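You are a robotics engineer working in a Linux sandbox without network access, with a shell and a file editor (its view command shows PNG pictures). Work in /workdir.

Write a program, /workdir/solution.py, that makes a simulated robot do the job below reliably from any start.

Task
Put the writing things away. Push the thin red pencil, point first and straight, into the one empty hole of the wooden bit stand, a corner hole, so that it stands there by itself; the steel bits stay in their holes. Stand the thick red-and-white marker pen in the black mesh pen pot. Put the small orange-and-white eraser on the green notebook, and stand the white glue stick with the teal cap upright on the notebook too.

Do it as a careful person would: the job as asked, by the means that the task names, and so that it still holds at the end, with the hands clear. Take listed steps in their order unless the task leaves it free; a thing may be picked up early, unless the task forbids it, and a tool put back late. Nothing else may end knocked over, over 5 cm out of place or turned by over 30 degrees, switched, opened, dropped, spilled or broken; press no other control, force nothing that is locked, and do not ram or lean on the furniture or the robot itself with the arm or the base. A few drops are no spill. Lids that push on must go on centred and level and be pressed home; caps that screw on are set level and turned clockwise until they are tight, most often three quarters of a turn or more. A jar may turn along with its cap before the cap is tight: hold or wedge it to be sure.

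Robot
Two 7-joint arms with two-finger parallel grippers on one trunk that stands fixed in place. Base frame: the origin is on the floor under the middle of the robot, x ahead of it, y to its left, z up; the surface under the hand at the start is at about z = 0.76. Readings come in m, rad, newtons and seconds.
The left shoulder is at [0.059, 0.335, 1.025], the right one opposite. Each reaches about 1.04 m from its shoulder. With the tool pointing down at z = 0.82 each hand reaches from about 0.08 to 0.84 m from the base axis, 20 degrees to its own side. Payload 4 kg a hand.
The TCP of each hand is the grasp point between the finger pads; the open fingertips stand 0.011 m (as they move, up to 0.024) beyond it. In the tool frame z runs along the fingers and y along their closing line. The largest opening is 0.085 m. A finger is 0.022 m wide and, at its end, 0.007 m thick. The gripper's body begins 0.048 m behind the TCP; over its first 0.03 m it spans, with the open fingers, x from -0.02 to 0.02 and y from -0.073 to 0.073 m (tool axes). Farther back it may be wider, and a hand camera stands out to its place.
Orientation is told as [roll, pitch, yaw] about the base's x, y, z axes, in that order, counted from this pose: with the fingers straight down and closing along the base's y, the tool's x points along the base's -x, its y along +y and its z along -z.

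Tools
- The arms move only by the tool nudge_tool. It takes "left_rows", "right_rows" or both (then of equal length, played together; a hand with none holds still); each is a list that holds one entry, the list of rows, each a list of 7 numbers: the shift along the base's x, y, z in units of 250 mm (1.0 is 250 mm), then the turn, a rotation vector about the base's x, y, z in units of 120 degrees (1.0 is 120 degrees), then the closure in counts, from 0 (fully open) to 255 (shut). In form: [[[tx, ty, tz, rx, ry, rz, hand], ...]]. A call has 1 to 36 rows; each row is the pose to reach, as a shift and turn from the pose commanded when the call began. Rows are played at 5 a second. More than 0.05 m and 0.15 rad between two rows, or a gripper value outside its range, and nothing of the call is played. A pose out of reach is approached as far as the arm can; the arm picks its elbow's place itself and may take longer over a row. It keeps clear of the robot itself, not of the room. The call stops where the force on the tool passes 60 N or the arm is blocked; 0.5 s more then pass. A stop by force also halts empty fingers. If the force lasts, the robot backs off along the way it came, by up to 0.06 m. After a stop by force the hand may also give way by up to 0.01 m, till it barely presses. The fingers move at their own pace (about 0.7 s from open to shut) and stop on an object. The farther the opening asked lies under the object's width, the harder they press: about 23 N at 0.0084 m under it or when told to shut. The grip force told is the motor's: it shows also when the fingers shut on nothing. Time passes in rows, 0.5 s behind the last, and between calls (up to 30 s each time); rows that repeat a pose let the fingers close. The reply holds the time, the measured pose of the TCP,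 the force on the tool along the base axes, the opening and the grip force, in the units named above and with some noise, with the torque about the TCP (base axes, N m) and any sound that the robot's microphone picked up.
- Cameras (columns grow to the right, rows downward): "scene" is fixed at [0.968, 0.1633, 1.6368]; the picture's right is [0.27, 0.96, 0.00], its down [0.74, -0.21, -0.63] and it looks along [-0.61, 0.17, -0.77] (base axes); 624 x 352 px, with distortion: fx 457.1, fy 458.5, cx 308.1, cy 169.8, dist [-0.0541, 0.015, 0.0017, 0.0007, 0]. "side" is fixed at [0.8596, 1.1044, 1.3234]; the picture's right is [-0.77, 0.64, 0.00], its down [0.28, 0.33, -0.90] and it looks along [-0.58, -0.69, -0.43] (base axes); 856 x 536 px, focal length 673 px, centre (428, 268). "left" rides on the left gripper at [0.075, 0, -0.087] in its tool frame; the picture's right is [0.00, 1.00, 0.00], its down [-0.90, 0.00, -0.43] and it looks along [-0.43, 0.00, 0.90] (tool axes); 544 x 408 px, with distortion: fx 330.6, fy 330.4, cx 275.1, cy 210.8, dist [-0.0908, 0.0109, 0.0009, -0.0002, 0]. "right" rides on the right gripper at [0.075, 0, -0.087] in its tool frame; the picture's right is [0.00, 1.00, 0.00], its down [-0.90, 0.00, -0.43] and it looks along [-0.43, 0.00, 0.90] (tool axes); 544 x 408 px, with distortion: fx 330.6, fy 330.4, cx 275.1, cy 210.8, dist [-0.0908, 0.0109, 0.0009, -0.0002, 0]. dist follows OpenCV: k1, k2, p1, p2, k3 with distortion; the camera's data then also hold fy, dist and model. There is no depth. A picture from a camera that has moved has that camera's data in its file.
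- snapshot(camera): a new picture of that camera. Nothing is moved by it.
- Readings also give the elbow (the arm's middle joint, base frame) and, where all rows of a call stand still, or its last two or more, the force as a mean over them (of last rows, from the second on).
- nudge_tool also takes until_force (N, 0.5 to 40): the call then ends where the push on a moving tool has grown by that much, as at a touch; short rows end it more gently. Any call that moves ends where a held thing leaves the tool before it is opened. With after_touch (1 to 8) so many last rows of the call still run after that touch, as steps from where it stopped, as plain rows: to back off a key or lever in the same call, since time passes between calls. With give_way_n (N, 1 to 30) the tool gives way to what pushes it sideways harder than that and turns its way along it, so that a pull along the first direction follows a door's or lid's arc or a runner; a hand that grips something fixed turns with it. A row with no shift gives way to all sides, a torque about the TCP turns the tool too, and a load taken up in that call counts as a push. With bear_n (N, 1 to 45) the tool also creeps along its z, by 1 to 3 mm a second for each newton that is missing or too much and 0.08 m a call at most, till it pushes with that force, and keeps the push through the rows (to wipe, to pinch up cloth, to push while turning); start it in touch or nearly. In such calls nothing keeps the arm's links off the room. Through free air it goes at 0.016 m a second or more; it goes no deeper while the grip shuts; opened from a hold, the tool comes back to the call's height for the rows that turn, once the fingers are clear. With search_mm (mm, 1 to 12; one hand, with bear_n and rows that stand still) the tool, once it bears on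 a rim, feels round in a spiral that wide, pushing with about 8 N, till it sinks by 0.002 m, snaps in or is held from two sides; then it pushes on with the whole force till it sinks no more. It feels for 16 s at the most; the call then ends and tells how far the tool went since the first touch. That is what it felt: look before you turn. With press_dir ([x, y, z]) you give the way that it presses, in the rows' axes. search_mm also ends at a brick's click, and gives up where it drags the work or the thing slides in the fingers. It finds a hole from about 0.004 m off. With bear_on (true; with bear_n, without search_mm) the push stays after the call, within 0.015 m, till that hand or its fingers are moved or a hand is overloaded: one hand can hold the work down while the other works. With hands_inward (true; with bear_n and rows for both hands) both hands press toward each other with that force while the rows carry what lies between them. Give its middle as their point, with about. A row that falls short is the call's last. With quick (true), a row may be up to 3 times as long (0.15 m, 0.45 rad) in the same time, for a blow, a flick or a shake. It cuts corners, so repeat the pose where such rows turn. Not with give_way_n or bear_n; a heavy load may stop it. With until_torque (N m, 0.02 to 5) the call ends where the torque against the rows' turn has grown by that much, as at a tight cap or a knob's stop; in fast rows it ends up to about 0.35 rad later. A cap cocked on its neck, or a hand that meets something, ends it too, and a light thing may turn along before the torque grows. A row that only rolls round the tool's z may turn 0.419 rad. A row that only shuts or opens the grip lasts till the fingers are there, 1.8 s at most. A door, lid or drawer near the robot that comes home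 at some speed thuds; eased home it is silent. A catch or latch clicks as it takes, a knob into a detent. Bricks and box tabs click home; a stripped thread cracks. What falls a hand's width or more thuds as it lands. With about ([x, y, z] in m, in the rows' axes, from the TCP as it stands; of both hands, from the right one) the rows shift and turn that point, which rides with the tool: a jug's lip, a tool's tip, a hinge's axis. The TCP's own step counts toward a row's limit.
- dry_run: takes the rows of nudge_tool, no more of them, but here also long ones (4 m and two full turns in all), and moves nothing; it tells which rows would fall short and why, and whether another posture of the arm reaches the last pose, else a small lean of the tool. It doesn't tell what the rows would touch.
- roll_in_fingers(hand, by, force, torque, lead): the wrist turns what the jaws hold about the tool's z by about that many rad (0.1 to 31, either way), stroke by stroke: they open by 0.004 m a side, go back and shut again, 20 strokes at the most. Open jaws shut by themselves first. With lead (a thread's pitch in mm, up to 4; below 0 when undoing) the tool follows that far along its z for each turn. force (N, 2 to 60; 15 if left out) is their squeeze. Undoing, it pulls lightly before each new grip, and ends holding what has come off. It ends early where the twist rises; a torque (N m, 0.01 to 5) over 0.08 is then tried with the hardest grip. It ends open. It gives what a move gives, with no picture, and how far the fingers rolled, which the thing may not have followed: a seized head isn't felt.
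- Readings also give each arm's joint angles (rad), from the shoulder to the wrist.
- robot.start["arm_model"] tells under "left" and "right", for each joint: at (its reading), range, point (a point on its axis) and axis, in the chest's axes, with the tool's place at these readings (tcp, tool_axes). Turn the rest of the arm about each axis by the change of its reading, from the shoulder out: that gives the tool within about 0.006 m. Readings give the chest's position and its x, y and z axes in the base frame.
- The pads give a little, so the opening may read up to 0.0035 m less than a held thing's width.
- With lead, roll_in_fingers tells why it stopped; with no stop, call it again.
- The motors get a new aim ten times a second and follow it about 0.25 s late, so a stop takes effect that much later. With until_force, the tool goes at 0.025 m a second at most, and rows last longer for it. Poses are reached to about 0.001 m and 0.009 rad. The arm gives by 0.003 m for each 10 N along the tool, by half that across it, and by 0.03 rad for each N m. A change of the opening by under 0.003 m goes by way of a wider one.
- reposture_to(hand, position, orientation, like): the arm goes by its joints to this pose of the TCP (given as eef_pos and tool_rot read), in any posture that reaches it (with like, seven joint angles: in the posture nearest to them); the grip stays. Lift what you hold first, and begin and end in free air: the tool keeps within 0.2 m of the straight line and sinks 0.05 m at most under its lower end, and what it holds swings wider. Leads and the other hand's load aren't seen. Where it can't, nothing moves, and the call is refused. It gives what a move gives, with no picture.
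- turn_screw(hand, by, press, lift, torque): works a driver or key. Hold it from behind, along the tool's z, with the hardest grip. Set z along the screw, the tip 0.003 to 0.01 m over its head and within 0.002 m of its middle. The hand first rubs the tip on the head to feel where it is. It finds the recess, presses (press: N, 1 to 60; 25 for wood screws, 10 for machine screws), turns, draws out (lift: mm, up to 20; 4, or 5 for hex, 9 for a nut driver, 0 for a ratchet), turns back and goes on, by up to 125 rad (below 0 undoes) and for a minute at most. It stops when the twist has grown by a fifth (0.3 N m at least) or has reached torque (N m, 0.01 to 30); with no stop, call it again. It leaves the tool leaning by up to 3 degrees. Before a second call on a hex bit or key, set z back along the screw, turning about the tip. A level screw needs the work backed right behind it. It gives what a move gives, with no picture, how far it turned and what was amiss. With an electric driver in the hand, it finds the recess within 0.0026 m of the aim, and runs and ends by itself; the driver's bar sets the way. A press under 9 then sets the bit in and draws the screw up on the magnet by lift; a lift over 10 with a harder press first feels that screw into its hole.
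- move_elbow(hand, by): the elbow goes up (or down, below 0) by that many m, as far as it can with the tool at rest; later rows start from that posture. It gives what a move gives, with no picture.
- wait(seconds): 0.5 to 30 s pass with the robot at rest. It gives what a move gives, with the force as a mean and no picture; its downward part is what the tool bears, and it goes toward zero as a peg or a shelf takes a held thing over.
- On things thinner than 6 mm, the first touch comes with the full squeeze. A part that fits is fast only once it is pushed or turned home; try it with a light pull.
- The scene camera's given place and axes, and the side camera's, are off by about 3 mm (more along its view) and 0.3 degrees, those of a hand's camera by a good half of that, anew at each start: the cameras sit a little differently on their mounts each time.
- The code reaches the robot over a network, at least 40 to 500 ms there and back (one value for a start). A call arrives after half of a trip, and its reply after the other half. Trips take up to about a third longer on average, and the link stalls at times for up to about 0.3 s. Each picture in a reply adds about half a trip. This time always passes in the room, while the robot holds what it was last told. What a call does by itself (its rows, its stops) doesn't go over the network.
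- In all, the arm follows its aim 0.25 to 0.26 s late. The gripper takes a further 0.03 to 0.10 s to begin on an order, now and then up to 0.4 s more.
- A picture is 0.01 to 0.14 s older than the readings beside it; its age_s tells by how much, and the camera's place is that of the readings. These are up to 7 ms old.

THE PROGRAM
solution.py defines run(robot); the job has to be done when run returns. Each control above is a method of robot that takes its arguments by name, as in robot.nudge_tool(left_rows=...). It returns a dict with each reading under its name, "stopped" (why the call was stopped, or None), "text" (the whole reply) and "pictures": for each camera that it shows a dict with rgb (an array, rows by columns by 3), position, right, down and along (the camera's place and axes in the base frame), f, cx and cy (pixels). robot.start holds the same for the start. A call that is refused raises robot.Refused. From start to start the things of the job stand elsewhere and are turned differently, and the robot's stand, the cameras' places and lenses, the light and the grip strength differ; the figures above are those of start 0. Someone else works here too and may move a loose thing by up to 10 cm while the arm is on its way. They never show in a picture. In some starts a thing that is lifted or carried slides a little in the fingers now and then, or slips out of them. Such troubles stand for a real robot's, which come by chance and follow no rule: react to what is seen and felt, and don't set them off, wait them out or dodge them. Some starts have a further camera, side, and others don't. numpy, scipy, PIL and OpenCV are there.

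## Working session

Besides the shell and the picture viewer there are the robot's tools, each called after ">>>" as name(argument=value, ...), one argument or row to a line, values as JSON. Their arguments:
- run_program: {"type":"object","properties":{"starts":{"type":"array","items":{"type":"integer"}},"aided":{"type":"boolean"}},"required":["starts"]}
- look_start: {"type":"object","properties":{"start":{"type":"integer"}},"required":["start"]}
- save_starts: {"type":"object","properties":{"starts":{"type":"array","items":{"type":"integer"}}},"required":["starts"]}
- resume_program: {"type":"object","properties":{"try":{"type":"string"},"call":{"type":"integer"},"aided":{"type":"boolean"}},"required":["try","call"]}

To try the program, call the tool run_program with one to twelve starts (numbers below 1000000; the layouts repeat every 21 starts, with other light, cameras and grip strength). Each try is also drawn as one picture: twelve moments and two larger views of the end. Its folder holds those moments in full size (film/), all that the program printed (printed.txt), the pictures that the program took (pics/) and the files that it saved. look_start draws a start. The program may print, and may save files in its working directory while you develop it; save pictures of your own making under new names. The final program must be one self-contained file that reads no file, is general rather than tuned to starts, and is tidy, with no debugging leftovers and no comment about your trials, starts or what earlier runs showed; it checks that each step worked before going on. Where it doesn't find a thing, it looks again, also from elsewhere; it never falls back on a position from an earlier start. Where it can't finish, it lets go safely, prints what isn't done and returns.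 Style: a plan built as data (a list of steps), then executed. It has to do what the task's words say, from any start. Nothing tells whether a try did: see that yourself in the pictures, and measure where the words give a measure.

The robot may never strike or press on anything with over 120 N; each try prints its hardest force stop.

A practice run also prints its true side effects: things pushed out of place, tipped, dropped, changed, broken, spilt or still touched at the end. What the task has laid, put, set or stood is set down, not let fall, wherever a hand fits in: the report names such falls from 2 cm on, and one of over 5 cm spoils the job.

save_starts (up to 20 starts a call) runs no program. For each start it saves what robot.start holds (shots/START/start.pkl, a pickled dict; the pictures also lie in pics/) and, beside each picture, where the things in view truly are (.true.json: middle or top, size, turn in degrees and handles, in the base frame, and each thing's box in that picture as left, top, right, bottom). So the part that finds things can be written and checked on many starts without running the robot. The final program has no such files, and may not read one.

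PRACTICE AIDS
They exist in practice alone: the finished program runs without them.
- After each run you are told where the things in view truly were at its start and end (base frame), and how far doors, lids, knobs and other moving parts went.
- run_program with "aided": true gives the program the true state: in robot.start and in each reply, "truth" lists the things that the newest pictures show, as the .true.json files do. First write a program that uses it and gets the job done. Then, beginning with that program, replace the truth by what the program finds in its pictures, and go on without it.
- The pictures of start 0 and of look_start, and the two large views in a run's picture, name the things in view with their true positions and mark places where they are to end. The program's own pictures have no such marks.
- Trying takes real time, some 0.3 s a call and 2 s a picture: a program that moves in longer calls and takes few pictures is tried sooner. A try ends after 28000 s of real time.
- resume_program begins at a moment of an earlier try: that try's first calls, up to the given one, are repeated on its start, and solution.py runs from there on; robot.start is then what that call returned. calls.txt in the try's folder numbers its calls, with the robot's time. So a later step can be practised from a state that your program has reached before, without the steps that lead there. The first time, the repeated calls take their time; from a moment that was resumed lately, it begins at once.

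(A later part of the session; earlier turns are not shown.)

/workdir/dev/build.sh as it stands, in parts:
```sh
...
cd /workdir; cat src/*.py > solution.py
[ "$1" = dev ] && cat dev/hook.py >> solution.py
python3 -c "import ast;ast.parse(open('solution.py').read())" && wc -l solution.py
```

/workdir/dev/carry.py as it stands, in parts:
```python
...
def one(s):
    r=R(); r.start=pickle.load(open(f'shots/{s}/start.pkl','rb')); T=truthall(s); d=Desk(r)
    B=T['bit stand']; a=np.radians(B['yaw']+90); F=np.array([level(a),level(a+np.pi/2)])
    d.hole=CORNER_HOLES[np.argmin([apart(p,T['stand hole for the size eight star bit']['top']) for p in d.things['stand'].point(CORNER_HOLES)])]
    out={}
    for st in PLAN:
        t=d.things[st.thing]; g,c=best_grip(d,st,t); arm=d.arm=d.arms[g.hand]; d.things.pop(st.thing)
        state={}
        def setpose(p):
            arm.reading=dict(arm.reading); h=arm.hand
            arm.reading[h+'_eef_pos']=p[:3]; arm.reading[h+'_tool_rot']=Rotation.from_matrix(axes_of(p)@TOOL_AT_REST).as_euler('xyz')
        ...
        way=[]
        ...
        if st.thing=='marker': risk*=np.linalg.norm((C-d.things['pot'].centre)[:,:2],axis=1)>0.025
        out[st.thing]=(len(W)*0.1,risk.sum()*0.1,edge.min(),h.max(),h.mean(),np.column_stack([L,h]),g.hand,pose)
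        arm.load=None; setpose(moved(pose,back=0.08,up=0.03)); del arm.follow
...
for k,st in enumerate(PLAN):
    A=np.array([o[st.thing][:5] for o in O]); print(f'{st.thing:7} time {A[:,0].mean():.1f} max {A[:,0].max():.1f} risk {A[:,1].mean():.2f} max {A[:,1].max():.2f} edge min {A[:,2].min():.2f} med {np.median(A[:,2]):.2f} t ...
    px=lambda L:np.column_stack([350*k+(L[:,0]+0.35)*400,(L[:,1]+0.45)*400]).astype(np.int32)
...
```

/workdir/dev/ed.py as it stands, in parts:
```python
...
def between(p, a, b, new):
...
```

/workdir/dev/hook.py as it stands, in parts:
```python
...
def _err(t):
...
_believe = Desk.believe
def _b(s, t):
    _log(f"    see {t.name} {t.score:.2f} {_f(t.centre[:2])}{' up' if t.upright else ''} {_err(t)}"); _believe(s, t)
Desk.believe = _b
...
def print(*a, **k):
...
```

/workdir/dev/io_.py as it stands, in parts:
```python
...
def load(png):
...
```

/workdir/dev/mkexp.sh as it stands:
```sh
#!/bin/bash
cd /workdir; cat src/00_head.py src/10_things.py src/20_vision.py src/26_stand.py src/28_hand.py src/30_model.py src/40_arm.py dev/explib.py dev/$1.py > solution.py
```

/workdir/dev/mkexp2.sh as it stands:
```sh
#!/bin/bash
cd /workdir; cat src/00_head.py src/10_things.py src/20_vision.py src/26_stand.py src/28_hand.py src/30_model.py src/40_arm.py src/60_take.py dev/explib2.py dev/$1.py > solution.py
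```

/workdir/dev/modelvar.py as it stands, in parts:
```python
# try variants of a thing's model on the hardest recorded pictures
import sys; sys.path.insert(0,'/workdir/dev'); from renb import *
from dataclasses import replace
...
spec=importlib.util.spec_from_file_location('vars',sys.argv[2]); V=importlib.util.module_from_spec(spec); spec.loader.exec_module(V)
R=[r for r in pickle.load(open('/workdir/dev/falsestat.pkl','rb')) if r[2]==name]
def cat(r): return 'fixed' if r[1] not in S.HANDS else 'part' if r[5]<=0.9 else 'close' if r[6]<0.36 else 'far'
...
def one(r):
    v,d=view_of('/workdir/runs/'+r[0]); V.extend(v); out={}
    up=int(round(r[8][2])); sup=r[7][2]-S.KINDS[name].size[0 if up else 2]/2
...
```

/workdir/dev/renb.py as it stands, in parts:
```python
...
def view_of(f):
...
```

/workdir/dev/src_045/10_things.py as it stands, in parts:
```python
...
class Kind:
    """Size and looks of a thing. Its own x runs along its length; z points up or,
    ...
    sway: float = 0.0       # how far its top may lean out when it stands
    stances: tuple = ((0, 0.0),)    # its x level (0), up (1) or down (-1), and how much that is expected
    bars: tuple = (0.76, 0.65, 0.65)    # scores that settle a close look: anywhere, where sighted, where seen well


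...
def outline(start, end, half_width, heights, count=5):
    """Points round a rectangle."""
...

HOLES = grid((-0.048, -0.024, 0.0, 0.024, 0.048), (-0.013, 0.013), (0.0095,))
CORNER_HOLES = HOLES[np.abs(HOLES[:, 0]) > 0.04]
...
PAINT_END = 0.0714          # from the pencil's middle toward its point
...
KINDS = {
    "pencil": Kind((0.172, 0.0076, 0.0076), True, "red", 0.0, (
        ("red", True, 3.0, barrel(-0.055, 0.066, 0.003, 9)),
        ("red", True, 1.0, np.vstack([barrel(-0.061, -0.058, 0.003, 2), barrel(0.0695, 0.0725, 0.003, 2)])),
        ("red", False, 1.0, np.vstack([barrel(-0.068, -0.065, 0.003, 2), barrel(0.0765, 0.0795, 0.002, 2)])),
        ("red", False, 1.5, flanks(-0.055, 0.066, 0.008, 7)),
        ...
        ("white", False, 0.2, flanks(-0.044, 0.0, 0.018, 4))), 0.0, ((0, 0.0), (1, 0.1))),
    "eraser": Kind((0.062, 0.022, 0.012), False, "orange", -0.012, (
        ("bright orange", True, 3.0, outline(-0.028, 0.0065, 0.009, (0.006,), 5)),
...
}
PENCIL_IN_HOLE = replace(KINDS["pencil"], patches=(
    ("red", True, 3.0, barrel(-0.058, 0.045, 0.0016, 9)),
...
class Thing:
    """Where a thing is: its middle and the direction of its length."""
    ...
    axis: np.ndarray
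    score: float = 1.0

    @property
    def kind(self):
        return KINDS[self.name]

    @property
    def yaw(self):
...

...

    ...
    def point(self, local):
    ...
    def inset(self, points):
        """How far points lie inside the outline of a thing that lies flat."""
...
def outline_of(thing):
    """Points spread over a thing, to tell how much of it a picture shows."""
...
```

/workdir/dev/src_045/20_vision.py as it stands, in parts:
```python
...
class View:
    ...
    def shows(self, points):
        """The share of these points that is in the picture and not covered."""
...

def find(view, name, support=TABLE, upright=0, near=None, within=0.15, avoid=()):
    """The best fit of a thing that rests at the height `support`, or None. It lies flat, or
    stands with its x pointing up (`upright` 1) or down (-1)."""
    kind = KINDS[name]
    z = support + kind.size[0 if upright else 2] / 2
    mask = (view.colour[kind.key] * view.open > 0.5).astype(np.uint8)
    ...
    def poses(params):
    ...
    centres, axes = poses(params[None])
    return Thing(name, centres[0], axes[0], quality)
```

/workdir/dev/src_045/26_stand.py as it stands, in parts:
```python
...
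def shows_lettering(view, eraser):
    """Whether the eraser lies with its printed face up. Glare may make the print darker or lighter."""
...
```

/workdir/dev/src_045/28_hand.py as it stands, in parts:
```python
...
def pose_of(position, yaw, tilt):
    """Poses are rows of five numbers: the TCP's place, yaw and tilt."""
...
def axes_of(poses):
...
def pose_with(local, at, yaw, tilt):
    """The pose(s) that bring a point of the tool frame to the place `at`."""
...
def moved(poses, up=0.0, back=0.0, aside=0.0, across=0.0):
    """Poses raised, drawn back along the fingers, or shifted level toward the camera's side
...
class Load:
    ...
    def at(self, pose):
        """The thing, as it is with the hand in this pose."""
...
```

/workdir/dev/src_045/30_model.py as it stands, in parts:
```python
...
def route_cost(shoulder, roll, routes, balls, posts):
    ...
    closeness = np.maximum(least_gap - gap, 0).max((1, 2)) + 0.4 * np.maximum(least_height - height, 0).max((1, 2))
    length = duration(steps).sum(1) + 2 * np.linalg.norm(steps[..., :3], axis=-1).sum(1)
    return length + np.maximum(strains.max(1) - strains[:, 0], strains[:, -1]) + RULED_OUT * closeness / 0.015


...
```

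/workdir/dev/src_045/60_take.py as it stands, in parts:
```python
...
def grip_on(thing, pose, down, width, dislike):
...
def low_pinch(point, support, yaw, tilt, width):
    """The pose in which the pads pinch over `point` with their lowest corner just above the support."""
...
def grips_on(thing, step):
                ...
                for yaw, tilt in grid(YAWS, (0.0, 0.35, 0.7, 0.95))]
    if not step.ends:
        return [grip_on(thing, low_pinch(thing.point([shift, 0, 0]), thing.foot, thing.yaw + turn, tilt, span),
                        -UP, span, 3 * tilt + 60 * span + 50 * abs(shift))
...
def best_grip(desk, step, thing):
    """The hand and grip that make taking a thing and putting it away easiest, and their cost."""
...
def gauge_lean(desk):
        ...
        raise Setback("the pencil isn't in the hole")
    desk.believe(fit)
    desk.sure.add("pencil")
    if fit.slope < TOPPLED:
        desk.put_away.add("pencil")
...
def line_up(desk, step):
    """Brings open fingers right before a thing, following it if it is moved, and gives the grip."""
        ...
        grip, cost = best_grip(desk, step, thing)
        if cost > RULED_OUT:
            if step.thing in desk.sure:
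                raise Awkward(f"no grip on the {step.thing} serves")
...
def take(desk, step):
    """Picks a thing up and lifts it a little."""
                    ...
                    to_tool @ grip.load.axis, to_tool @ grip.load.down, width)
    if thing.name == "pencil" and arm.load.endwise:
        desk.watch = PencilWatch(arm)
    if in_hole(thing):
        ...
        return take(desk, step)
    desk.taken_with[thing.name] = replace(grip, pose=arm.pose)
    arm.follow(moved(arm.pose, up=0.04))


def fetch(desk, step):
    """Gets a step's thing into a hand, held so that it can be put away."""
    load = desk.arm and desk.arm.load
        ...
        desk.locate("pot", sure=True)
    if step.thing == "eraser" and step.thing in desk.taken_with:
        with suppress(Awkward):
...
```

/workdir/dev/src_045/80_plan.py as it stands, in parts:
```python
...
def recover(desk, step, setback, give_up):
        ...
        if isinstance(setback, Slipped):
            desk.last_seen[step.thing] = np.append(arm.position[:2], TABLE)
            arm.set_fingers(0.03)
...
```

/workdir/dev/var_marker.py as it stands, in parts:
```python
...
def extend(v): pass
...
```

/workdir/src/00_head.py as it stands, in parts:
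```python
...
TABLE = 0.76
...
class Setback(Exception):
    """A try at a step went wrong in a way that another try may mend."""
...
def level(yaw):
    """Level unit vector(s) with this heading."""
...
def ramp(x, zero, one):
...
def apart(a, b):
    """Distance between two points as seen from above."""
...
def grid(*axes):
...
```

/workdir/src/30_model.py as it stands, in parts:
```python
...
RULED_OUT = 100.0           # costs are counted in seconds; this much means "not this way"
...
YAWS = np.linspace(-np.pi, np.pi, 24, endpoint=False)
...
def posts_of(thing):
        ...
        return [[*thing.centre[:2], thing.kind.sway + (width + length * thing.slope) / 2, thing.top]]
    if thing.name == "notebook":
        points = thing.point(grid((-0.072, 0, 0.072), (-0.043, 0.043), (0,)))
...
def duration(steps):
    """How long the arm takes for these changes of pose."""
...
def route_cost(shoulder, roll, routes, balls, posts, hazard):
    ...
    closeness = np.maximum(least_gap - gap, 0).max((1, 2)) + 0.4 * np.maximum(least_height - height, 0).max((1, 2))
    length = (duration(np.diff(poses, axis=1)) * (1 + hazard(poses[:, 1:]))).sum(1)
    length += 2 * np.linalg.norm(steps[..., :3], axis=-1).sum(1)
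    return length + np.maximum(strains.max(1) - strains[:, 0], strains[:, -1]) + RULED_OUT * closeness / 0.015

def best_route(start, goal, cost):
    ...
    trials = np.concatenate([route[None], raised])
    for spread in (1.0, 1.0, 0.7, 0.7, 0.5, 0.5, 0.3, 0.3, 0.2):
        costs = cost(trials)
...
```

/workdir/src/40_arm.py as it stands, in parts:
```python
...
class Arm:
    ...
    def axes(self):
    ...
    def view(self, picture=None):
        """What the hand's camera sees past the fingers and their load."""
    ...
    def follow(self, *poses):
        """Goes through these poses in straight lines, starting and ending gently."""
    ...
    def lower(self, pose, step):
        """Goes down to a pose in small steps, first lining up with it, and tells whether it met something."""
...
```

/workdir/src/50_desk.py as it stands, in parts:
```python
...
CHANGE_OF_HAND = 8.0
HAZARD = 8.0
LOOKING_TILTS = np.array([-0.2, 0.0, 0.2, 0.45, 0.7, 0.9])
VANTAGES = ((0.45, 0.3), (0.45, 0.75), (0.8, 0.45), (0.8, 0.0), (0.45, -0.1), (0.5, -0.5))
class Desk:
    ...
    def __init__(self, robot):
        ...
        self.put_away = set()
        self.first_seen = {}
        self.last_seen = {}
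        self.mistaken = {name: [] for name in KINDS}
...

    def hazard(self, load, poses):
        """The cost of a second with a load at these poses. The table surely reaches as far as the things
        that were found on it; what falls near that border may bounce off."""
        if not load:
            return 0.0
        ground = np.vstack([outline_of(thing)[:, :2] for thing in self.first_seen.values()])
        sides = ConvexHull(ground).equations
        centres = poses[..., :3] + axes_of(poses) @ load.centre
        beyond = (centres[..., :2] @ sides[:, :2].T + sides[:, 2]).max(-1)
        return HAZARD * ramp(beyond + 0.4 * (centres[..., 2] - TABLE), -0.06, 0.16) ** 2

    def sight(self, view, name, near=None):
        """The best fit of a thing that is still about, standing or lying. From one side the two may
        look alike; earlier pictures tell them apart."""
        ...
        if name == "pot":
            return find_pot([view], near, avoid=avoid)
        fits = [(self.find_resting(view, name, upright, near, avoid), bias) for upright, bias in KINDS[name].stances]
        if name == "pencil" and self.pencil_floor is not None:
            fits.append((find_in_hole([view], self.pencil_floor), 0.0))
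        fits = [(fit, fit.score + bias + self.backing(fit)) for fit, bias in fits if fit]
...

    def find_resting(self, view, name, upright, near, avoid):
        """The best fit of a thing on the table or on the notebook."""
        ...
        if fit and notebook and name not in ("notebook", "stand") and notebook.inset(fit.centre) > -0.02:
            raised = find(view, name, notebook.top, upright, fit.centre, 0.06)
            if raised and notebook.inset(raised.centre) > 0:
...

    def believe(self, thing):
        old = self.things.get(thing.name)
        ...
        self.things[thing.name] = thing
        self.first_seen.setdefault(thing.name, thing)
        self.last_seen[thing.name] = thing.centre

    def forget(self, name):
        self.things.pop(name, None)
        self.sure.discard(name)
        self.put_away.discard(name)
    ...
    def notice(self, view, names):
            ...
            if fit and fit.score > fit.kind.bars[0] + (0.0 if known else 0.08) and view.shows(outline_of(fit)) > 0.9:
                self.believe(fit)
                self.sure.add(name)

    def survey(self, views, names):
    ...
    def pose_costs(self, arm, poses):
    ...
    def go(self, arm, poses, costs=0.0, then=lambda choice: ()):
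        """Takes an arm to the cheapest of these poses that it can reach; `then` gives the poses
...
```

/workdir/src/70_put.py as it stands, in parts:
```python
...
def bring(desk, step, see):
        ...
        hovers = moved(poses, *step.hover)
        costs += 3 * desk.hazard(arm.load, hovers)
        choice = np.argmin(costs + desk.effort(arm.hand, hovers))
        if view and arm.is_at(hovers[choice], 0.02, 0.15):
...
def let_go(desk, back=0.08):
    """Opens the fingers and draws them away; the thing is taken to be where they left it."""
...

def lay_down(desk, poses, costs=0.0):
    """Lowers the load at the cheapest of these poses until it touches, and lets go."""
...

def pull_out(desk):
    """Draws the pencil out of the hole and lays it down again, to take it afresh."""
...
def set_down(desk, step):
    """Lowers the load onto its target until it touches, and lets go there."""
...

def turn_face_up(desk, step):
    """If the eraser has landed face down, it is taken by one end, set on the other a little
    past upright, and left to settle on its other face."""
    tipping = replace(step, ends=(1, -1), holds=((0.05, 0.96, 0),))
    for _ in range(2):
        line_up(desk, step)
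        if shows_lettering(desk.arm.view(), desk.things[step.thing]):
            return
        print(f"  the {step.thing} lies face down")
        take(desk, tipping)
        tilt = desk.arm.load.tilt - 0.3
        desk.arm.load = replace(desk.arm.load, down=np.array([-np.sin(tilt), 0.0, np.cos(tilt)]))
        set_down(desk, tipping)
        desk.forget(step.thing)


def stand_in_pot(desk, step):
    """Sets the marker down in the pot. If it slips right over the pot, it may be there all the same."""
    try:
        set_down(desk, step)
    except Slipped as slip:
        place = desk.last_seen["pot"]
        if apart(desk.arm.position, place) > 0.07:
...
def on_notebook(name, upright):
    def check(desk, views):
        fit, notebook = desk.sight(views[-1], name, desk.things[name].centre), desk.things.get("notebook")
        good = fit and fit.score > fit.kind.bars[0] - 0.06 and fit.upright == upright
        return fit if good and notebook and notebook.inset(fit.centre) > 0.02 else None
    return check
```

View /workdir/view/c.png

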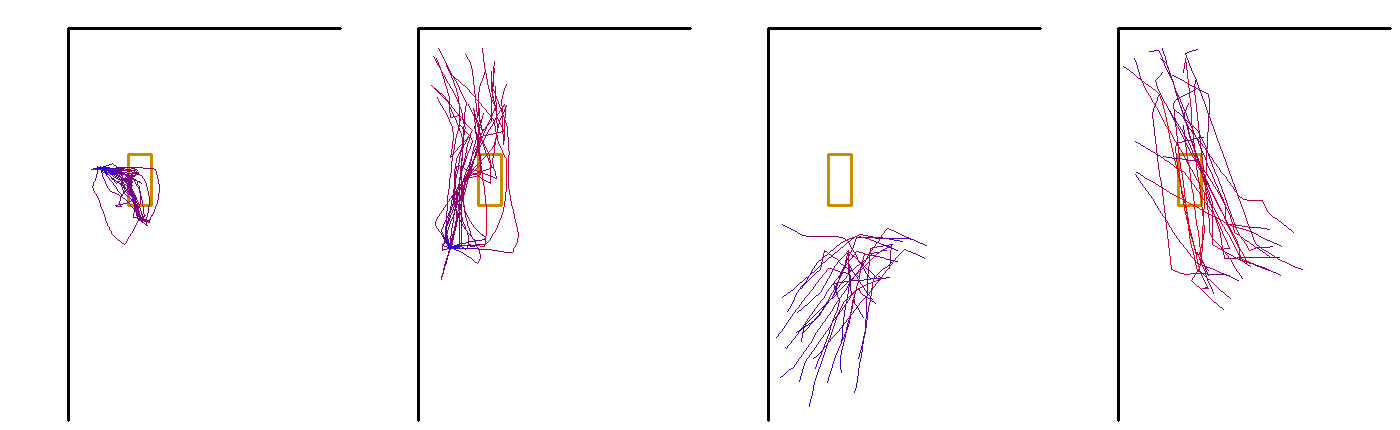

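```bash
cd /workdir && python3 - <<'EOF'
import sys; sys.path.insert(0,'dev'); from ed import *
D='src/50_desk.py'
between(D,'    def hazard(self','    def sight(self','''    def hazard(self, load, poses):
        """The cost of a second with a load at these poses, for what it would fall on. The table surely
        reaches as far as the things that were found on it; near that border a thing may bounce off."""
        if not load:
            return 0.0
        ground = np.vstack([outline_of(thing)[:, :2] for thing in self.first_seen.values()])
        sides = ConvexHull(ground).equations
        centres = poses[..., :3] + axes_of(poses) @ load.centre
        beyond = (centres[..., :2] @ sides[:, :2].T + sides[:, 2]).max(-1)
        over_bits = ramp(self.things["stand"].inset(centres), -0.05, 0.0) if "stand" in self.things else 0.0
        return 8 * ramp(beyond + 0.4 * (centres[..., 2] - TABLE), -0.06, 0.16) ** 2 + 2 * over_bits

''')
sub(D,'HAZARD = 8.0\n','')
sub('src/70_put.py','''        costs += 3 * desk.hazard(arm.load, hovers)
''','''        costs += 2 * desk.hazard(arm.load, hovers) * (step.target != "stand")
''')
EOF
sed -i 's/out\[st.thing\]=(len(W)\*0.1,risk.sum()\*0.1,edge.min(),h.max(),h.mean()/out[st.thing]=(len(W)*0.1,risk.sum()*0.1,edge.min(),h.max(),0.1*(d.things["stand"].inset(C)>-0.02).sum()/; s/mean h {A/over stand {A/' dev/carry.py
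python3 dev/carry.py "Desk.hazard=lambda *a:0.0"; python3 dev/carry.py "CRUISE=TABLE+0.08"; python3 dev/carry.py
```

```text
pencil  time 6.3 max 8.4 risk 0.32 max 1.01 edge min 0.02 med 0.08 top 0.17 max 0.21 over stand 3.29 lllllllllllllllllllll
marker  time 6.2 max 8.3 risk 0.90 max 1.68 edge min -0.01 med 0.04 top 0.22 max 0.26 over stand 0.19 lllllllllllllllllllll
eraser  time 4.7 max 5.6 risk 0.10 max 0.33 edge min 0.02 med 0.08 top 0.21 max 0.24 over stand 0.00 lllllllllllllllllllll
glue    time 5.6 max 6.3 risk 0.19 max 0.76 edge min 0.01 med 0.08 top 0.24 max 0.28 over stand 0.41 lllrllllllrlllllllrll
pencil  time 6.4 max 9.1 risk 0.30 max 0.79 edge min 0.05 med 0.08 top 0.17 max 0.20 over stand 2.45 lllllllllllllllllllll
marker  time 7.0 max 9.4 risk 0.53 max 1.15 edge min 0.01 med 0.05 top 0.21 max 0.30 over stand 0.46 lllllllllllllllllllll
eraser  time 4.8 max 5.6 risk 0.08 max 0.33 edge min 0.02 med 0.08 top 0.22 max 0.24 over stand 0.00 lllllllllllllllllllll
glue    time 5.7 max 6.4 risk 0.18 max 0.53 edge min 0.01 med 0.08 top 0.25 max 0.28 over stand 0.31 lllrllllllrlllllllrll
pencil  time 6.5 max 8.5 risk 0.32 max 0.85 edge min 0.06 med 0.08 top 0.18 max 0.23 over stand 2.46 lllllllllllllllllllll
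marker  time 7.1 max 9.4 risk 0.57 max 1.18 edge min 0.01 med 0.06 top 0.22 max 0.30 over stand 0.47 lllllllllllllllllllll
eraser  time 4.8 max 5.7 risk 0.09 max 0.33 edge min 0.02 med 0.08 top 0.22 max 0.24 over stand 0.00 lllllllllllllllllllll
glue    time 5.7 max 6.3 risk 0.19 max 0.53 edge min 0.01 med 0.09 top 0.25 max 0.28 over stand 0.31 lllrllllllrlllllllrll
```

View /workdir/view/c.png

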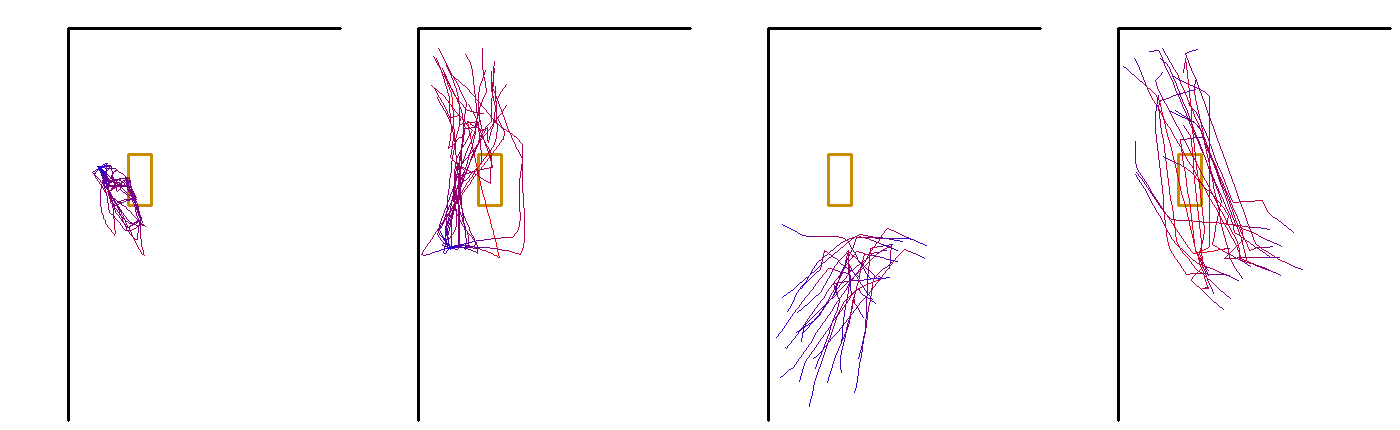

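```bash
cd /workdir && cat src/26_stand.py src/25_pot.py; for f in runs/04[0145]_start*/log.txt; do awk -v f=${f:5:13} '/ n1 .* w0.00[5-8]/{p=1} p&&/paint_ends/{gsub(/[][]/,""); printf "%s %s %s %.1f\n", f, $2,$3,$3-$2; p=0}' $f; done | sort -k4 -n | awk '{a[NR]=$0} END{for(i=1;i<=NR;i++) if(i<=22||i>NR-8) print a[i]; print NR}'
```

```text
def circle(radius, count=12):
    return radius * level(np.linspace(-np.pi, np.pi, count, endpoint=False))


def disc(radius, step):
    """Points of a square grid within a circle."""
    points = step * grid(*[np.arange(-int(radius / step), int(radius / step) + 1)] * 2)
    return points[np.hypot(*points.T) <= radius]


def fit_holes(view, stand):
    """The stand placed more exactly by its pattern of holes; the score says how clear that is."""
    shade = cv2.GaussianBlur(view.shade, (0, 0), 1.0)
    inner = np.vstack([circle(0.0025, 6), [0.003 * UP, 0.006 * UP]])

    def score(params):
        along = level(params[:, 2])
        frames = np.stack([along, np.cross(UP, along), np.broadcast_to(UP, along.shape)], 1)
        centres = np.column_stack([params[:, :2], np.full(len(params), stand.centre[2])])
        holes = (centres[:, None] + HOLES @ frames)[:, :, None]
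        around = view.project(holes + circle(0.009, 8))
        contrast = np.median(sample(shade, around), -1) - sample(shade, view.project(holes + inner)).mean(-1)
        seen, wood = sample(view.open, around).min(-1), sample(view.colour["wood"], around).mean(-1)
        return (seen * np.tanh(contrast / 0.5) * wood + (1 - seen) * 0.2).mean(-1)

    shifts = grid(np.arange(-0.03, 0.031, 0.003), np.arange(-0.012, 0.013, 0.003), (-0.06, 0.0, 0.06))
    guesses = np.column_stack([stand.point(shifts * [1, 1, 0])[:, :2], stand.yaw + shifts[:, 2]])
    params, clarity = climb(score, guesses[np.argmax(score(guesses))], [0.001, 0.001, 0.02], shrinks=3)
    return Thing("stand", np.append(params[:2], stand.centre[2]), level(params[2]), clarity)


def emptiness(view, holes):
    """For each hole, how brown it is inside: an empty one shows wood, the others steel."""
    pixels = view.project(holes[:, None] + np.vstack([circle(0.0012, 6) + z * UP for z in (0.0, 0.002, 0.004)]))
    red, blue = (sample(view.rgb[..., channel].astype(np.float32), pixels).sum(1) for channel in (0, 2))
    return (red - blue) / (red + blue + 1)


def centre_hole(view, hole):
    """The middle of the dark disc nearest to where the hole is thought to be, and its contrast."""
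    offsets = np.arange(-0.0075, 0.0076, 0.0003)
    places = hole + grid(offsets, offsets, (0.0,))
    inside, outside = (sample(view.shade, view.project(places[:, None] + circle(radius, 24)))
                       for radius in (0.003, 0.005))
    contrast = np.tanh((outside - inside) / 0.5).mean(1)
    return places[np.argmax(contrast)], float(contrast.max())


def shows_lettering(view, eraser):
    """Whether the eraser lies with its printed face up. Glare may make the print darker or lighter."""
    image = view.rgb.astype(np.float32)
    detail = np.linalg.norm(cv2.GaussianBlur(image, (0, 0), 0.9) - cv2.GaussianBlur(image, (0, 0), 2.2), axis=2)
    strip = eraser.point(grid(np.linspace(-0.022, 0.0, 60), np.linspace(-0.002, 0.002, 9), (0.006,)))
    return sample(detail, view.project(strip)).mean() > 2.5


def edge(positions, profile):
    """Where a profile falls most steeply."""
    fall = profile[:-8] - profile[8:]
    return np.average(positions[4:-4], weights=np.maximum(fall - 0.4 * fall.max(), 1e-9))


def paint_ends(view, centre, axis):
    """Where the rear and the front end of the pencil's paint seem to be, measured from where the
    pencil is thought to be: two distances along it and two beside it (NaN where unseen)."""
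    across = unit(np.cross(axis, view.eye - centre))
    image = view.rgb.astype(np.float32) @ np.float32([1, -2, 1])

    def redness(lengths, sides, toward=0.0):
        points = lengths[..., None] * axis + sides[..., None] * across + toward * np.cross(across, axis)
        return sample(image, view.project(centre + points))

    sides, stations = np.arange(-0.012, 0.0121, 0.0001), np.linspace(-0.04, 0.05, 10)
    middles = []
    for station in stations:
        profile = redness(station + np.linspace(-0.005, 0.005, 15)[:, None], sides).mean(0)
        middle = sides[np.argmax(np.convolve(profile, np.ones(75), "same"))]
        borders = [middle + outward * np.arange(0.0017, 0.006, 0.0001) for outward in (-1, 1)]
        middles.append(np.mean([edge(border, np.interp(border, sides, profile)) for border in borders]))
    slope, offset = theilslopes(middles, stations, method="joint")[:2]

    def spine(lengths):
        band = offset + slope * lengths[:, None] + np.linspace(-0.0015, 0.0015, 7)
        return redness(lengths[:, None], band, 0.0036).mean(1)

    def end_of(inner, outer):
        outward = np.sign(outer - inner)
        lengths = np.arange(inner, outer, 0.0005 * outward)
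        last = np.argmax(np.cumsum(ramp(spine(lengths), 12, 32) - 0.5))
        window = lengths[last] + outward * np.arange(-0.0045, 0.0026, 0.0001)
        return edge(window, spine(window)) if 4 < last < len(lengths) - 4 else np.nan

    front = end_of(0.02, 0.12)
    rear = np.nan if np.isnan(front) else end_of(front - 0.122, front - 0.152)
    return np.array([rear, front]), offset + slope * np.array([front - PAINT_LENGTH, front])


def find_standing(views, name, kind, foot, play, lean, ways_up):
    """The best fit of a rod whose foot is within `play` of a place and whose slope is at most `lean`."""
    fits = []
    feet, slopes = disc(play, 0.014), disc(lean, 0.7 * kind.size[1] / kind.size[0])
    guesses = np.array([[*place, *slope] for place in feet for slope in slopes])
    for way_up in ways_up:
        def poses(params):
            axes = unit(np.column_stack([params[:, 2:], np.ones(len(params))]))
            return foot + params[:, :2] @ np.eye(2, 3) + axes * kind.size[0] / 2, way_up * axes

        def score(params):
            allowed = (np.hypot(*params[:, :2].T) <= play) & (np.hypot(*params[:, 2:].T) <= lean)
            return allowed * np.prod([view.match(kind, *poses(params)) for view in views], 0) ** (1 / len(views))

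        steps = kind.size[1] * np.array([0.22, 0.22, 2.0, 2.0])
        params, quality = climb(score, guesses[np.argmax(score(guesses))], steps, shrinks=3)
        fits.append(Thing(name, *(value[0] for value in poses(params[None])), quality))
    return max(fits, key=lambda fit: fit.score)


def find_in_pot(view, place):
    floor = np.append(place[:2], TABLE + POT_FLOOR)
    return find_standing([view], "marker", MARKER_IN_POT, floor, 0.036, 0.7, (1, -1))


def find_in_hole(views, floor):
    return find_standing(views, "pencil", PENCIL_IN_HOLE, floor, 0.007, 0.55, (-1,))


def ring_strength(view, xs, ys, z, radius):
    """For each place of a grid, how clearly a level ring of this radius shows round it."""
    cell = xs[1] - xs[0]
    plane = np.stack([*np.meshgrid(xs, ys, indexing="ij"), np.full((len(xs), len(ys)), z)], -1)
    pixels = view.project(plane)
    shade = cv2.GaussianBlur(sample(cv2.GaussianBlur(view.shade, (0, 0), 0.7), pixels), (0, 0), 0.6)
    dull = 1 - np.max([view.colour[name] for name in ("red", "orange", "wood", "green", "teal")], axis=0)
    seen = cv2.erode(sample(view.open, pixels), np.ones((5, 5)))
    along_x, along_y = np.gradient(shade)
    weight = seen * sample(dull, pixels) / (along_x ** 2 + along_y ** 2 + 0.035 ** 2)
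    offsets = np.arange(-int(radius / cell) - 4, int(radius / cell) + 5) * cell
    dx, dy = np.meshgrid(offsets, offsets, indexing="ij")
    ring = np.exp(-0.5 * ((np.hypot(dx, dy) - radius) / 0.0018) ** 2)
    ring, turn = ring / ring.sum(), 2 * np.arctan2(dy, dx)
    return (cv2.filter2D((along_x ** 2 - along_y ** 2) * weight, -1, ring * np.cos(turn), borderType=0)
            + cv2.filter2D(2 * along_x * along_y * weight, -1, ring * np.sin(turn), borderType=0))


def find_pot(views, near=None, within=0.15, avoid=()):
    """The black pot hardly differs from the table; its rim and its foot show as rings."""
    height, cell = KINDS["pot"].size[0], 0.002
    if near is None:
        xs, ys = np.arange(0.15, 1.1, cell), np.arange(-0.9, 1.1, cell)
    else:
        xs, ys = (np.arange(c - within - 0.05, c + within + 0.05, cell) for c in near[:2])
    total = 0.0
    for view in views:
        rim = ring_strength(view, xs, ys, TABLE + height - 0.002, 0.0385)
        foot = ring_strength(view, xs, ys, TABLE + 0.003, 0.036)
        slack = np.ones((3, 3) if len(views) == 1 else (5, 5))
        strength = np.maximum(0.7 * rim + 0.3 * cv2.dilate(foot, np.ones((3, 3))), 0)
        total = total + cv2.GaussianBlur(cv2.dilate(strength, slack), (0, 0), 1.0)
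    for place in avoid:
        total[np.hypot(xs[:, None] - place[0], ys - place[1]) < 0.04] = 0.0
    i, j = np.unravel_index(np.argmax(total), total.shape)
    return Thing("pot", np.array([xs[i], ys[j], TABLE + height / 2]), UP, float(total[i, j]))
040_start119/ nan 72.28 72.3
040_start120/ nan 72.56 72.6
041_start120/ nan 72.60 72.6
040_start120/ nan 72.89 72.9
040_start130/ nan 73.53 73.5
040_start35/l nan 73.57 73.6
041_start35/l nan 73.61 73.6
041_start15/l nan 73.76 73.8
045_start174/ nan 102.30 102.3
044_start165/ -61.01 70.78 131.8
041_start14/l -61.57 70.63 132.2
045_start176/ -61.13 71.43 132.6
045_start54/l -61.37 71.22 132.6
041_start54/l -61.06 71.64 132.7
040_start54/l -61.32 71.43 132.8
041_start4/lo -61.05 71.80 132.8
041_start54/l -61.35 71.49 132.8
040_start4/lo -62.27 70.65 132.9
045_start54/l -61.49 71.38 132.9
045_start4/lo -60.99 72.13 133.1
040_start4/lo -62.65 70.53 133.2
045_start179/ -60.88 72.34 133.2
041_start125/ -64.01 74.69 138.7
045_start125/ -64.15 74.67 138.8
040_start125/ -64.45 74.73 139.2
040_start7/lo -64.23 75.12 139.4
041_start7/lo -64.35 75.10 139.4
040_start125/ -67.97 71.79 139.8
045_start174/ -37.69 102.95 140.6
045_start174/ -39.13 102.62 141.8
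63
```

```bash
cd /workdir && python3 - <<'EOF'
import sys; sys.path.insert(0,'dev'); from ed import *
# ---- route hazard, capped
sub('src/30_model.py','''    length = (duration(np.diff(poses, axis=1)) * (1 + hazard(poses[:, 1:]))).sum(1)
    length += 2 * np.linalg.norm(steps[..., :3], axis=-1).sum(1)
''','''    length = duration(steps).sum(1) + 2 * np.linalg.norm(steps[..., :3], axis=-1).sum(1)
    length += 30 * np.tanh((duration(np.diff(poses, axis=1)) * hazard(poses[:, 1:])).sum(1) / 30)
''')
sub('src/30_model.py','(1.0, 1.0, 0.7, 0.7, 0.5, 0.5, 0.3, 0.3, 0.2)','(1.0, 1.0, 1.0, 0.7, 0.7, 0.5, 0.5, 0.5, 0.3, 0.3, 0.2, 0.2)')
# ---- eraser on edge
T='src/10_things.py'
sub(T,'''    stances: tuple = ((0, 0.0),)    # its x level (0), up (1) or down (-1), and how much that is expected
''','''    stances: tuple = ((0, 0.0),)        # its x level (0), up (1) or down (-1), and how much that is expected
''')
between(T,'    "eraser": Kind(','    "notebook"','    "eraser": eraser_kind(0.022, 0.012),\n')
sub(T,'''HOLES = grid((-0.048''','''def eraser_kind(width, height):
    side, top = width / 2, (height / 2,)
    tip = np.vstack([grid((0.016, 0.022, 0.028), (-side, side), top), grid((0.031,), (-side / 2, 0.0, side / 2), top)])
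    return Kind((0.062, width, height), False, "orange", -0.012, (
        ("bright orange", True, 3.0, outline(-0.028, 0.0065, side - 0.002, top, 5)),
        ("white", True, 2.0, outline(0.013, 0.028, side - 0.003, top, 3)),
        ("orange", False, 1.5, outline(-0.043, 0.024, 0.022, (0.0,), 5)),
        ("edge", True, 1.5, tip)), bars=(0.82, 0.78, 0.7))


HOLES = grid((-0.048''')
sub(T,'''PENCIL_IN_HOLE = ''','''ERASER_ON_EDGE = eraser_kind(0.012, 0.022)
PENCIL_IN_HOLE = ''')
sub(T,'''    score: float = 1.0

    @property
    def kind(self):
        return KINDS[self.name]
''','''    score: float = 1.0
    on_edge: bool = False

    @property
    def kind(self):
        return ERASER_ON_EDGE if self.on_edge else KINDS[self.name]
''')
V='src/20_vision.py'
sub(V,'''def find(view, name, support=TABLE, upright=0, near=None, within=0.15, avoid=()):
    """The best fit of a thing that rests at the height `support`, or None. It lies flat, or
    stands with its x pointing up (`upright` 1) or down (-1)."""
    kind = KINDS[name]
''','''def find(view, name, support=TABLE, upright=0, near=None, within=0.15, avoid=(), on_edge=False):
    """The best fit of a thing that rests at the height `support`, or None. It lies level, or
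    stands with its x pointing up (`upright` 1) or down (-1)."""
    kind = ERASER_ON_EDGE if on_edge else KINDS[name]
''')
sub(V,'return Thing(name, centres[0], axes[0], quality)','return Thing(name, centres[0], axes[0], quality, on_edge)')
D='src/50_desk.py'
sub(D,'''        self.first_seen = {}
''','''        self.fallen = set()     # those that have slipped out of the fingers
        self.first_seen = {}
''')
sub(D,'''        ground = np.vstack([outline_of(thing)[:, :2] for thing in self.first_seen.values()])''','''        ground = np.vstack([outline_of(thing)[:, :2] for thing in {**self.things, **self.first_seen}.values()])''')
sub(D,'''        if name == "pencil" and self.pencil_floor is not None:
''','''        if name == "eraser" and name in self.fallen:
            fits.append((self.find_resting(view, name, 0, near, avoid, on_edge=True), -0.06))
        if name == "pencil" and self.pencil_floor is not None:
''')
sub(D,'def find_resting(self, view, name, upright, near, avoid):','def find_resting(self, view, name, upright, near, avoid, on_edge=False):')
sub(D,'near, avoid=avoid)\n        notebook, pot','near, avoid=avoid, on_edge=on_edge)\n        notebook, pot')
sub(D,'fit.centre, 0.06)','fit.centre, 0.06, on_edge=on_edge)')
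sub(D,'''    def believe(self, thing):''','''    def believe(self, thing, sure=False):''')
sub(D,'''        self.first_seen.setdefault(thing.name, thing)
        self.last_seen[thing.name] = thing.centre
''','''        self.last_seen[thing.name] = thing.centre
        if sure:
            self.sure.add(thing.name)
            self.first_seen.setdefault(thing.name, thing)
''')
sub(D,'''                self.believe(fit)
                self.sure.add(name)
''','''                self.believe(fit, sure=True)
''')
sub(D,'''        self.believe(fit)
        self.sure.add(name)
''','''        self.believe(fit, sure=True)
''')
K='src/60_take.py'
sub(K,'''    desk.believe(fit)
    desk.sure.add("pencil")
''','''    desk.believe(fit, sure=True)
''')
sub(K,'''    if not step.ends:
        return [grip_on(thing, low_pinch(thing.point([shift''','''    if thing.on_edge:       # by its ends, like a rod that points across
        return [grip_on(thing, low_pinch(thing.centre - 0.0115 * level(yaw), thing.foot, yaw, 0.785, length),
                        level(yaw), length, 0.0) for yaw in thing.yaw + np.array([-0.5, 0.5]) * np.pi]
    if not step.ends:
        return [grip_on(thing, low_pinch(thing.point([shift''')
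sub(K,'''        if cost > RULED_OUT:
            if step.thing in desk.sure:''','''        if cost > RULED_OUT or step.ends and not thing.upright and len(desk.bad_grips) > 2:
            if step.thing in desk.sure:''')
sub(K,'''    desk.taken_with[thing.name] = replace(grip, pose=arm.pose)
    arm.follow(moved(arm.pose, up=0.04))
''','''    desk.taken_with[thing.name] = replace(grip, pose=arm.pose)
    arm.follow(moved(arm.pose, up=0.04))
    if watched and thing.name in desk.fallen and abs(desk.watch.front - PAINT_END) > 0.007:
        put_back(desk)
        raise Setback("the pencil lay aslant on something")
''')
sub(K,'''    if thing.name == "pencil" and arm.load.endwise:
''','''    watched = thing.name == "pencil" and arm.load.endwise
    if watched:
''')
sub(K,'''    if step.thing == "eraser" and step.thing in desk.taken_with:''','''    if step.thing == "eraser" and step.thing in desk.fallen:''')
P='src/70_put.py'
between(P,'def lay_down(','def pull_out(','''def free_places(desk):
    """Places known to have room for the load, and the dislike of each: where it or a longer thing
    lay at first, and where it was last taken from."""
    name = desk.arm.load.name
    last = desk.taken_with[name]
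    longer = [other for other in desk.taken_with if KINDS[other].size[0] > KINDS[name].size[0]]
    return [(desk.first_seen[name], 0.0), (last.load.at(last.pose), 25.0),
            *((desk.first_seen[other], 2.0) for other in longer if not desk.first_seen[other].upright)]


def ways_to_rest(desk):
    """Poses that set the load down on a free place, and their costs. It is best turned as the thing was."""
    arm, turns, poses, costs = desk.arm, YAWS[::2], [], []
    for place, dislike in free_places(desk):
        load = arm.load
        if load.endwise and load.tilt < 0 and not place.upright:
            load = replace(load, down=np.cross(load.down, [0, 1, 0]))
        yaws = place.yaw - load.at(pose_of(place.centre, 0.0, load.tilt)).yaw + turns
        poses.extend(pose_with(load.foot, np.append(place.centre[:2], TABLE), yaws, load.tilt))
        costs.extend(dislike + np.where(place.upright, 10.0, 30 * np.abs(np.sin(turns)) + 2 * np.abs(turns)))
    return np.array(poses), costs + desk.pose_costs(arm, np.array(poses))


def lay_down(desk, poses, costs):
    """Lowers the load at the cheapest of these poses until it touches, and lets go."""
    arm = desk.arm
    desk.go(arm, moved(poses, up=0.04), costs)
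    arm.lower(moved(arm.pose, up=-0.055), step=0.003)
    let_go(desk, back=0.0)


def put_back(desk):
    lay_down(desk, *ways_to_rest(desk))


def lay_anew(desk, step):
    """Sets the load down so that a grip serves for its step."""
    poses, costs = ways_to_rest(desk)
    for index in np.flatnonzero(costs < RULED_OUT):
        costs[index] += best_grip(desk, step, desk.arm.load.at(poses[index]))[1]
    lay_down(desk, poses, costs + RULED_OUT * (costs >= RULED_OUT))
    desk.bad_grips.clear()


''')
between(P,'def turn_face_up(','def stand_in_pot(','''def turn_face_up(desk, step):
    """An eraser that has landed on its edge is laid flat. One that lies face down is taken by one end,
    set on the other a little past upright, and left to settle on its other face."""
    tipping = replace(step, ends=(1, -1), holds=((0.05, 0.96, 0),))
    for _ in range(3):
        line_up(desk, step)
        eraser = desk.things[step.thing]
        if eraser.on_edge:
            print("  the eraser lies on its edge")
            take(desk, step)
        elif not shows_lettering(desk.arm.view(), eraser):
            print("  the eraser lies face down")
            take(desk, tipping)
            tilt = desk.arm.load.tilt - 0.3
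            desk.arm.load = replace(desk.arm.load, down=np.array([-np.sin(tilt), 0.0, np.cos(tilt)]))
        else:
            return
        set_down(desk, step)
        desk.forget(step.thing)


''')
sub(P,'''fit.upright == upright
''','''fit.upright == upright and not fit.on_edge
''')
L='src/80_plan.py'
sub(L,'''            desk.last_seen[step.thing] = np.append''','''            desk.fallen.add(step.thing)
            desk.last_seen[step.thing] = np.append''')
sub('dev/hook.py','def _b(s, t):','def _b(s, t, sure=False):')
sub('dev/hook.py','''{' up' if t.upright else ''} {_err(t)}"); _believe(s, t)''','''{' up' if t.upright else ''}{' EDGE' if t.on_edge else ''} {_err(t)}"); _believe(s, t, sure)''')
EOF
dev/build.sh && cat > dev/edgestat.py <<'EOF'
import sys; sys.path.insert(0,'/workdir/dev'); from renb import *
from multiprocessing import Pool
cv2.setNumThreads(1)
R=[r for r in pickle.load(open('/workdir/dev/falsestat.pkl','rb')) if r[2]=='eraser' and r[5]>0.9 and (r[3]=='true' or r[4]>0.66)]
def one(r):
    v,d=view_of('/workdir/runs/'+r[0]); c=np.array(d['truth']['eraser']['centre'],float)
    fs=[S.find(v,'eraser',r[7][2]-0.006,0,r[7],0.03,on_edge=e) for e in (False,True)]
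    return [f.score if f and (r[3]=='true' or S.apart(f.centre,c)>0.05) else 0 for f in fs]
with Pool(2) as p: O=np.array(p.map(one,R,8))
for lab,sel in (('close',lambda r:r[1] in S.HANDS and r[6]<0.36),('far',lambda r:r[1] in S.HANDS and r[6]>=0.36),('fixed',lambda r:r[1] not in S.HANDS)):
    t=O[[r[3]=='true' and sel(r) for r in R]]; f=O[[r[3]=='false' and sel(r) for r in R]]
    print(lab,len(t),'edge-flat',np.percentile(t[:,1]-t[:,0],[0,50,90,99,100]).round(2),'false flat',np.sort(f[:,0])[-4:].round(2),'false edge',np.sort(f[:,1])[-4:].round(2))
for f in sorted(glob.glob('/workdir/runs/045_start54/v*.pkl')):
    if not 96<=int(f[-7:-4])<140: continue
    v,d=view_of(f); c=np.array(d['truth']['eraser']['centre'],float)
    if v.shows(c[None])>0.5: print(f[-8:],d['camera'],[(round(t.score,2),np.round((t.centre-c)*1e3).tolist()) for t in (S.find(v,'eraser',near=c,on_edge=e) for e in (False,True)) if t])
EOF
python3 dev/edgestat.py
```

```text
1906 solution.py
close 154 edge-flat [-0.17 -0.08 -0.04 -0.04 -0.03] false flat [0.73 0.73 0.74 0.74] false edge [0.79 0.82 0.83 0.83]
far 152 edge-flat [-0.09 -0.02  0.02  0.04  0.06] false flat [0.7  0.71 0.71 0.79] false edge [0.78 0.78 0.78 0.82]
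fixed 63 edge-flat [-0.06  0.01  0.06  0.09  0.09] false flat [0.64 0.65 0.75 0.81] false edge [0.7  0.73 0.85 0.87]
v096.pkl left [(0.78, [1.0, 1.0, -5.0]), (1.0, [1.0, -1.0, 0.0])]
v099.pkl left [(0.7, [6.0, -2.0, -5.0]), (1.0, [0.0, -2.0, 0.0])]
v100.pkl left [(0.75, [4.0, -1.0, -5.0]), (1.0, [0.0, -2.0, 0.0])]
v101.pkl scene [(0.76, [-2.0, 0.0, -5.0]), (0.9, [-5.0, 2.0, 0.0])]
v102.pkl side [(0.62, [-3.0, -13.0, -5.0]), (0.92, [-1.0, 7.0, 0.0])]
v105.pkl left [(0.73, [3.0, -0.0, -5.0]), (1.0, [0.0, 0.0, 0.0])]
v111.pkl left [(0.74, [2.0, 3.0, -5.0]), (1.0, [0.0, -0.0, 0.0])]
v114.pkl left [(0.73, [3.0, 3.0, -5.0]), (1.0, [0.0, -2.0, 0.0])]
v115.pkl left [(0.7, [-4.0, 4.0, -5.0]), (1.0, [0.0, -2.0, 0.0])]
v118.pkl left [(0.76, [7.0, -1.0, -5.0]), (1.0, [1.0, 0.0, 0.0])]
v119.pkl left [(0.71, [8.0, -2.0, -5.0]), (0.98, [2.0, 0.0, 0.0])]
v120.pkl scene [(0.79, [-1.0, 0.0, -5.0]), (0.95, [-4.0, 1.0, 0.0])]
v121.pkl side [(0.61, [-3.0, -13.0, -5.0]), (0.91, [-1.0, 7.0, 0.0])]
v124.pkl left [(0.82, [1.0, 2.0, -5.0]), (1.0, [0.0, 0.0, 0.0])]
v132.pkl scene [(0.76, [-2.0, 0.0, -5.0]), (0.9, [-5.0, 2.0, 0.0])]
v133.pkl side [(0.64, [-3.0, -13.0, -5.0]), (0.96, [-1.0, 7.0, 0.0])]
```

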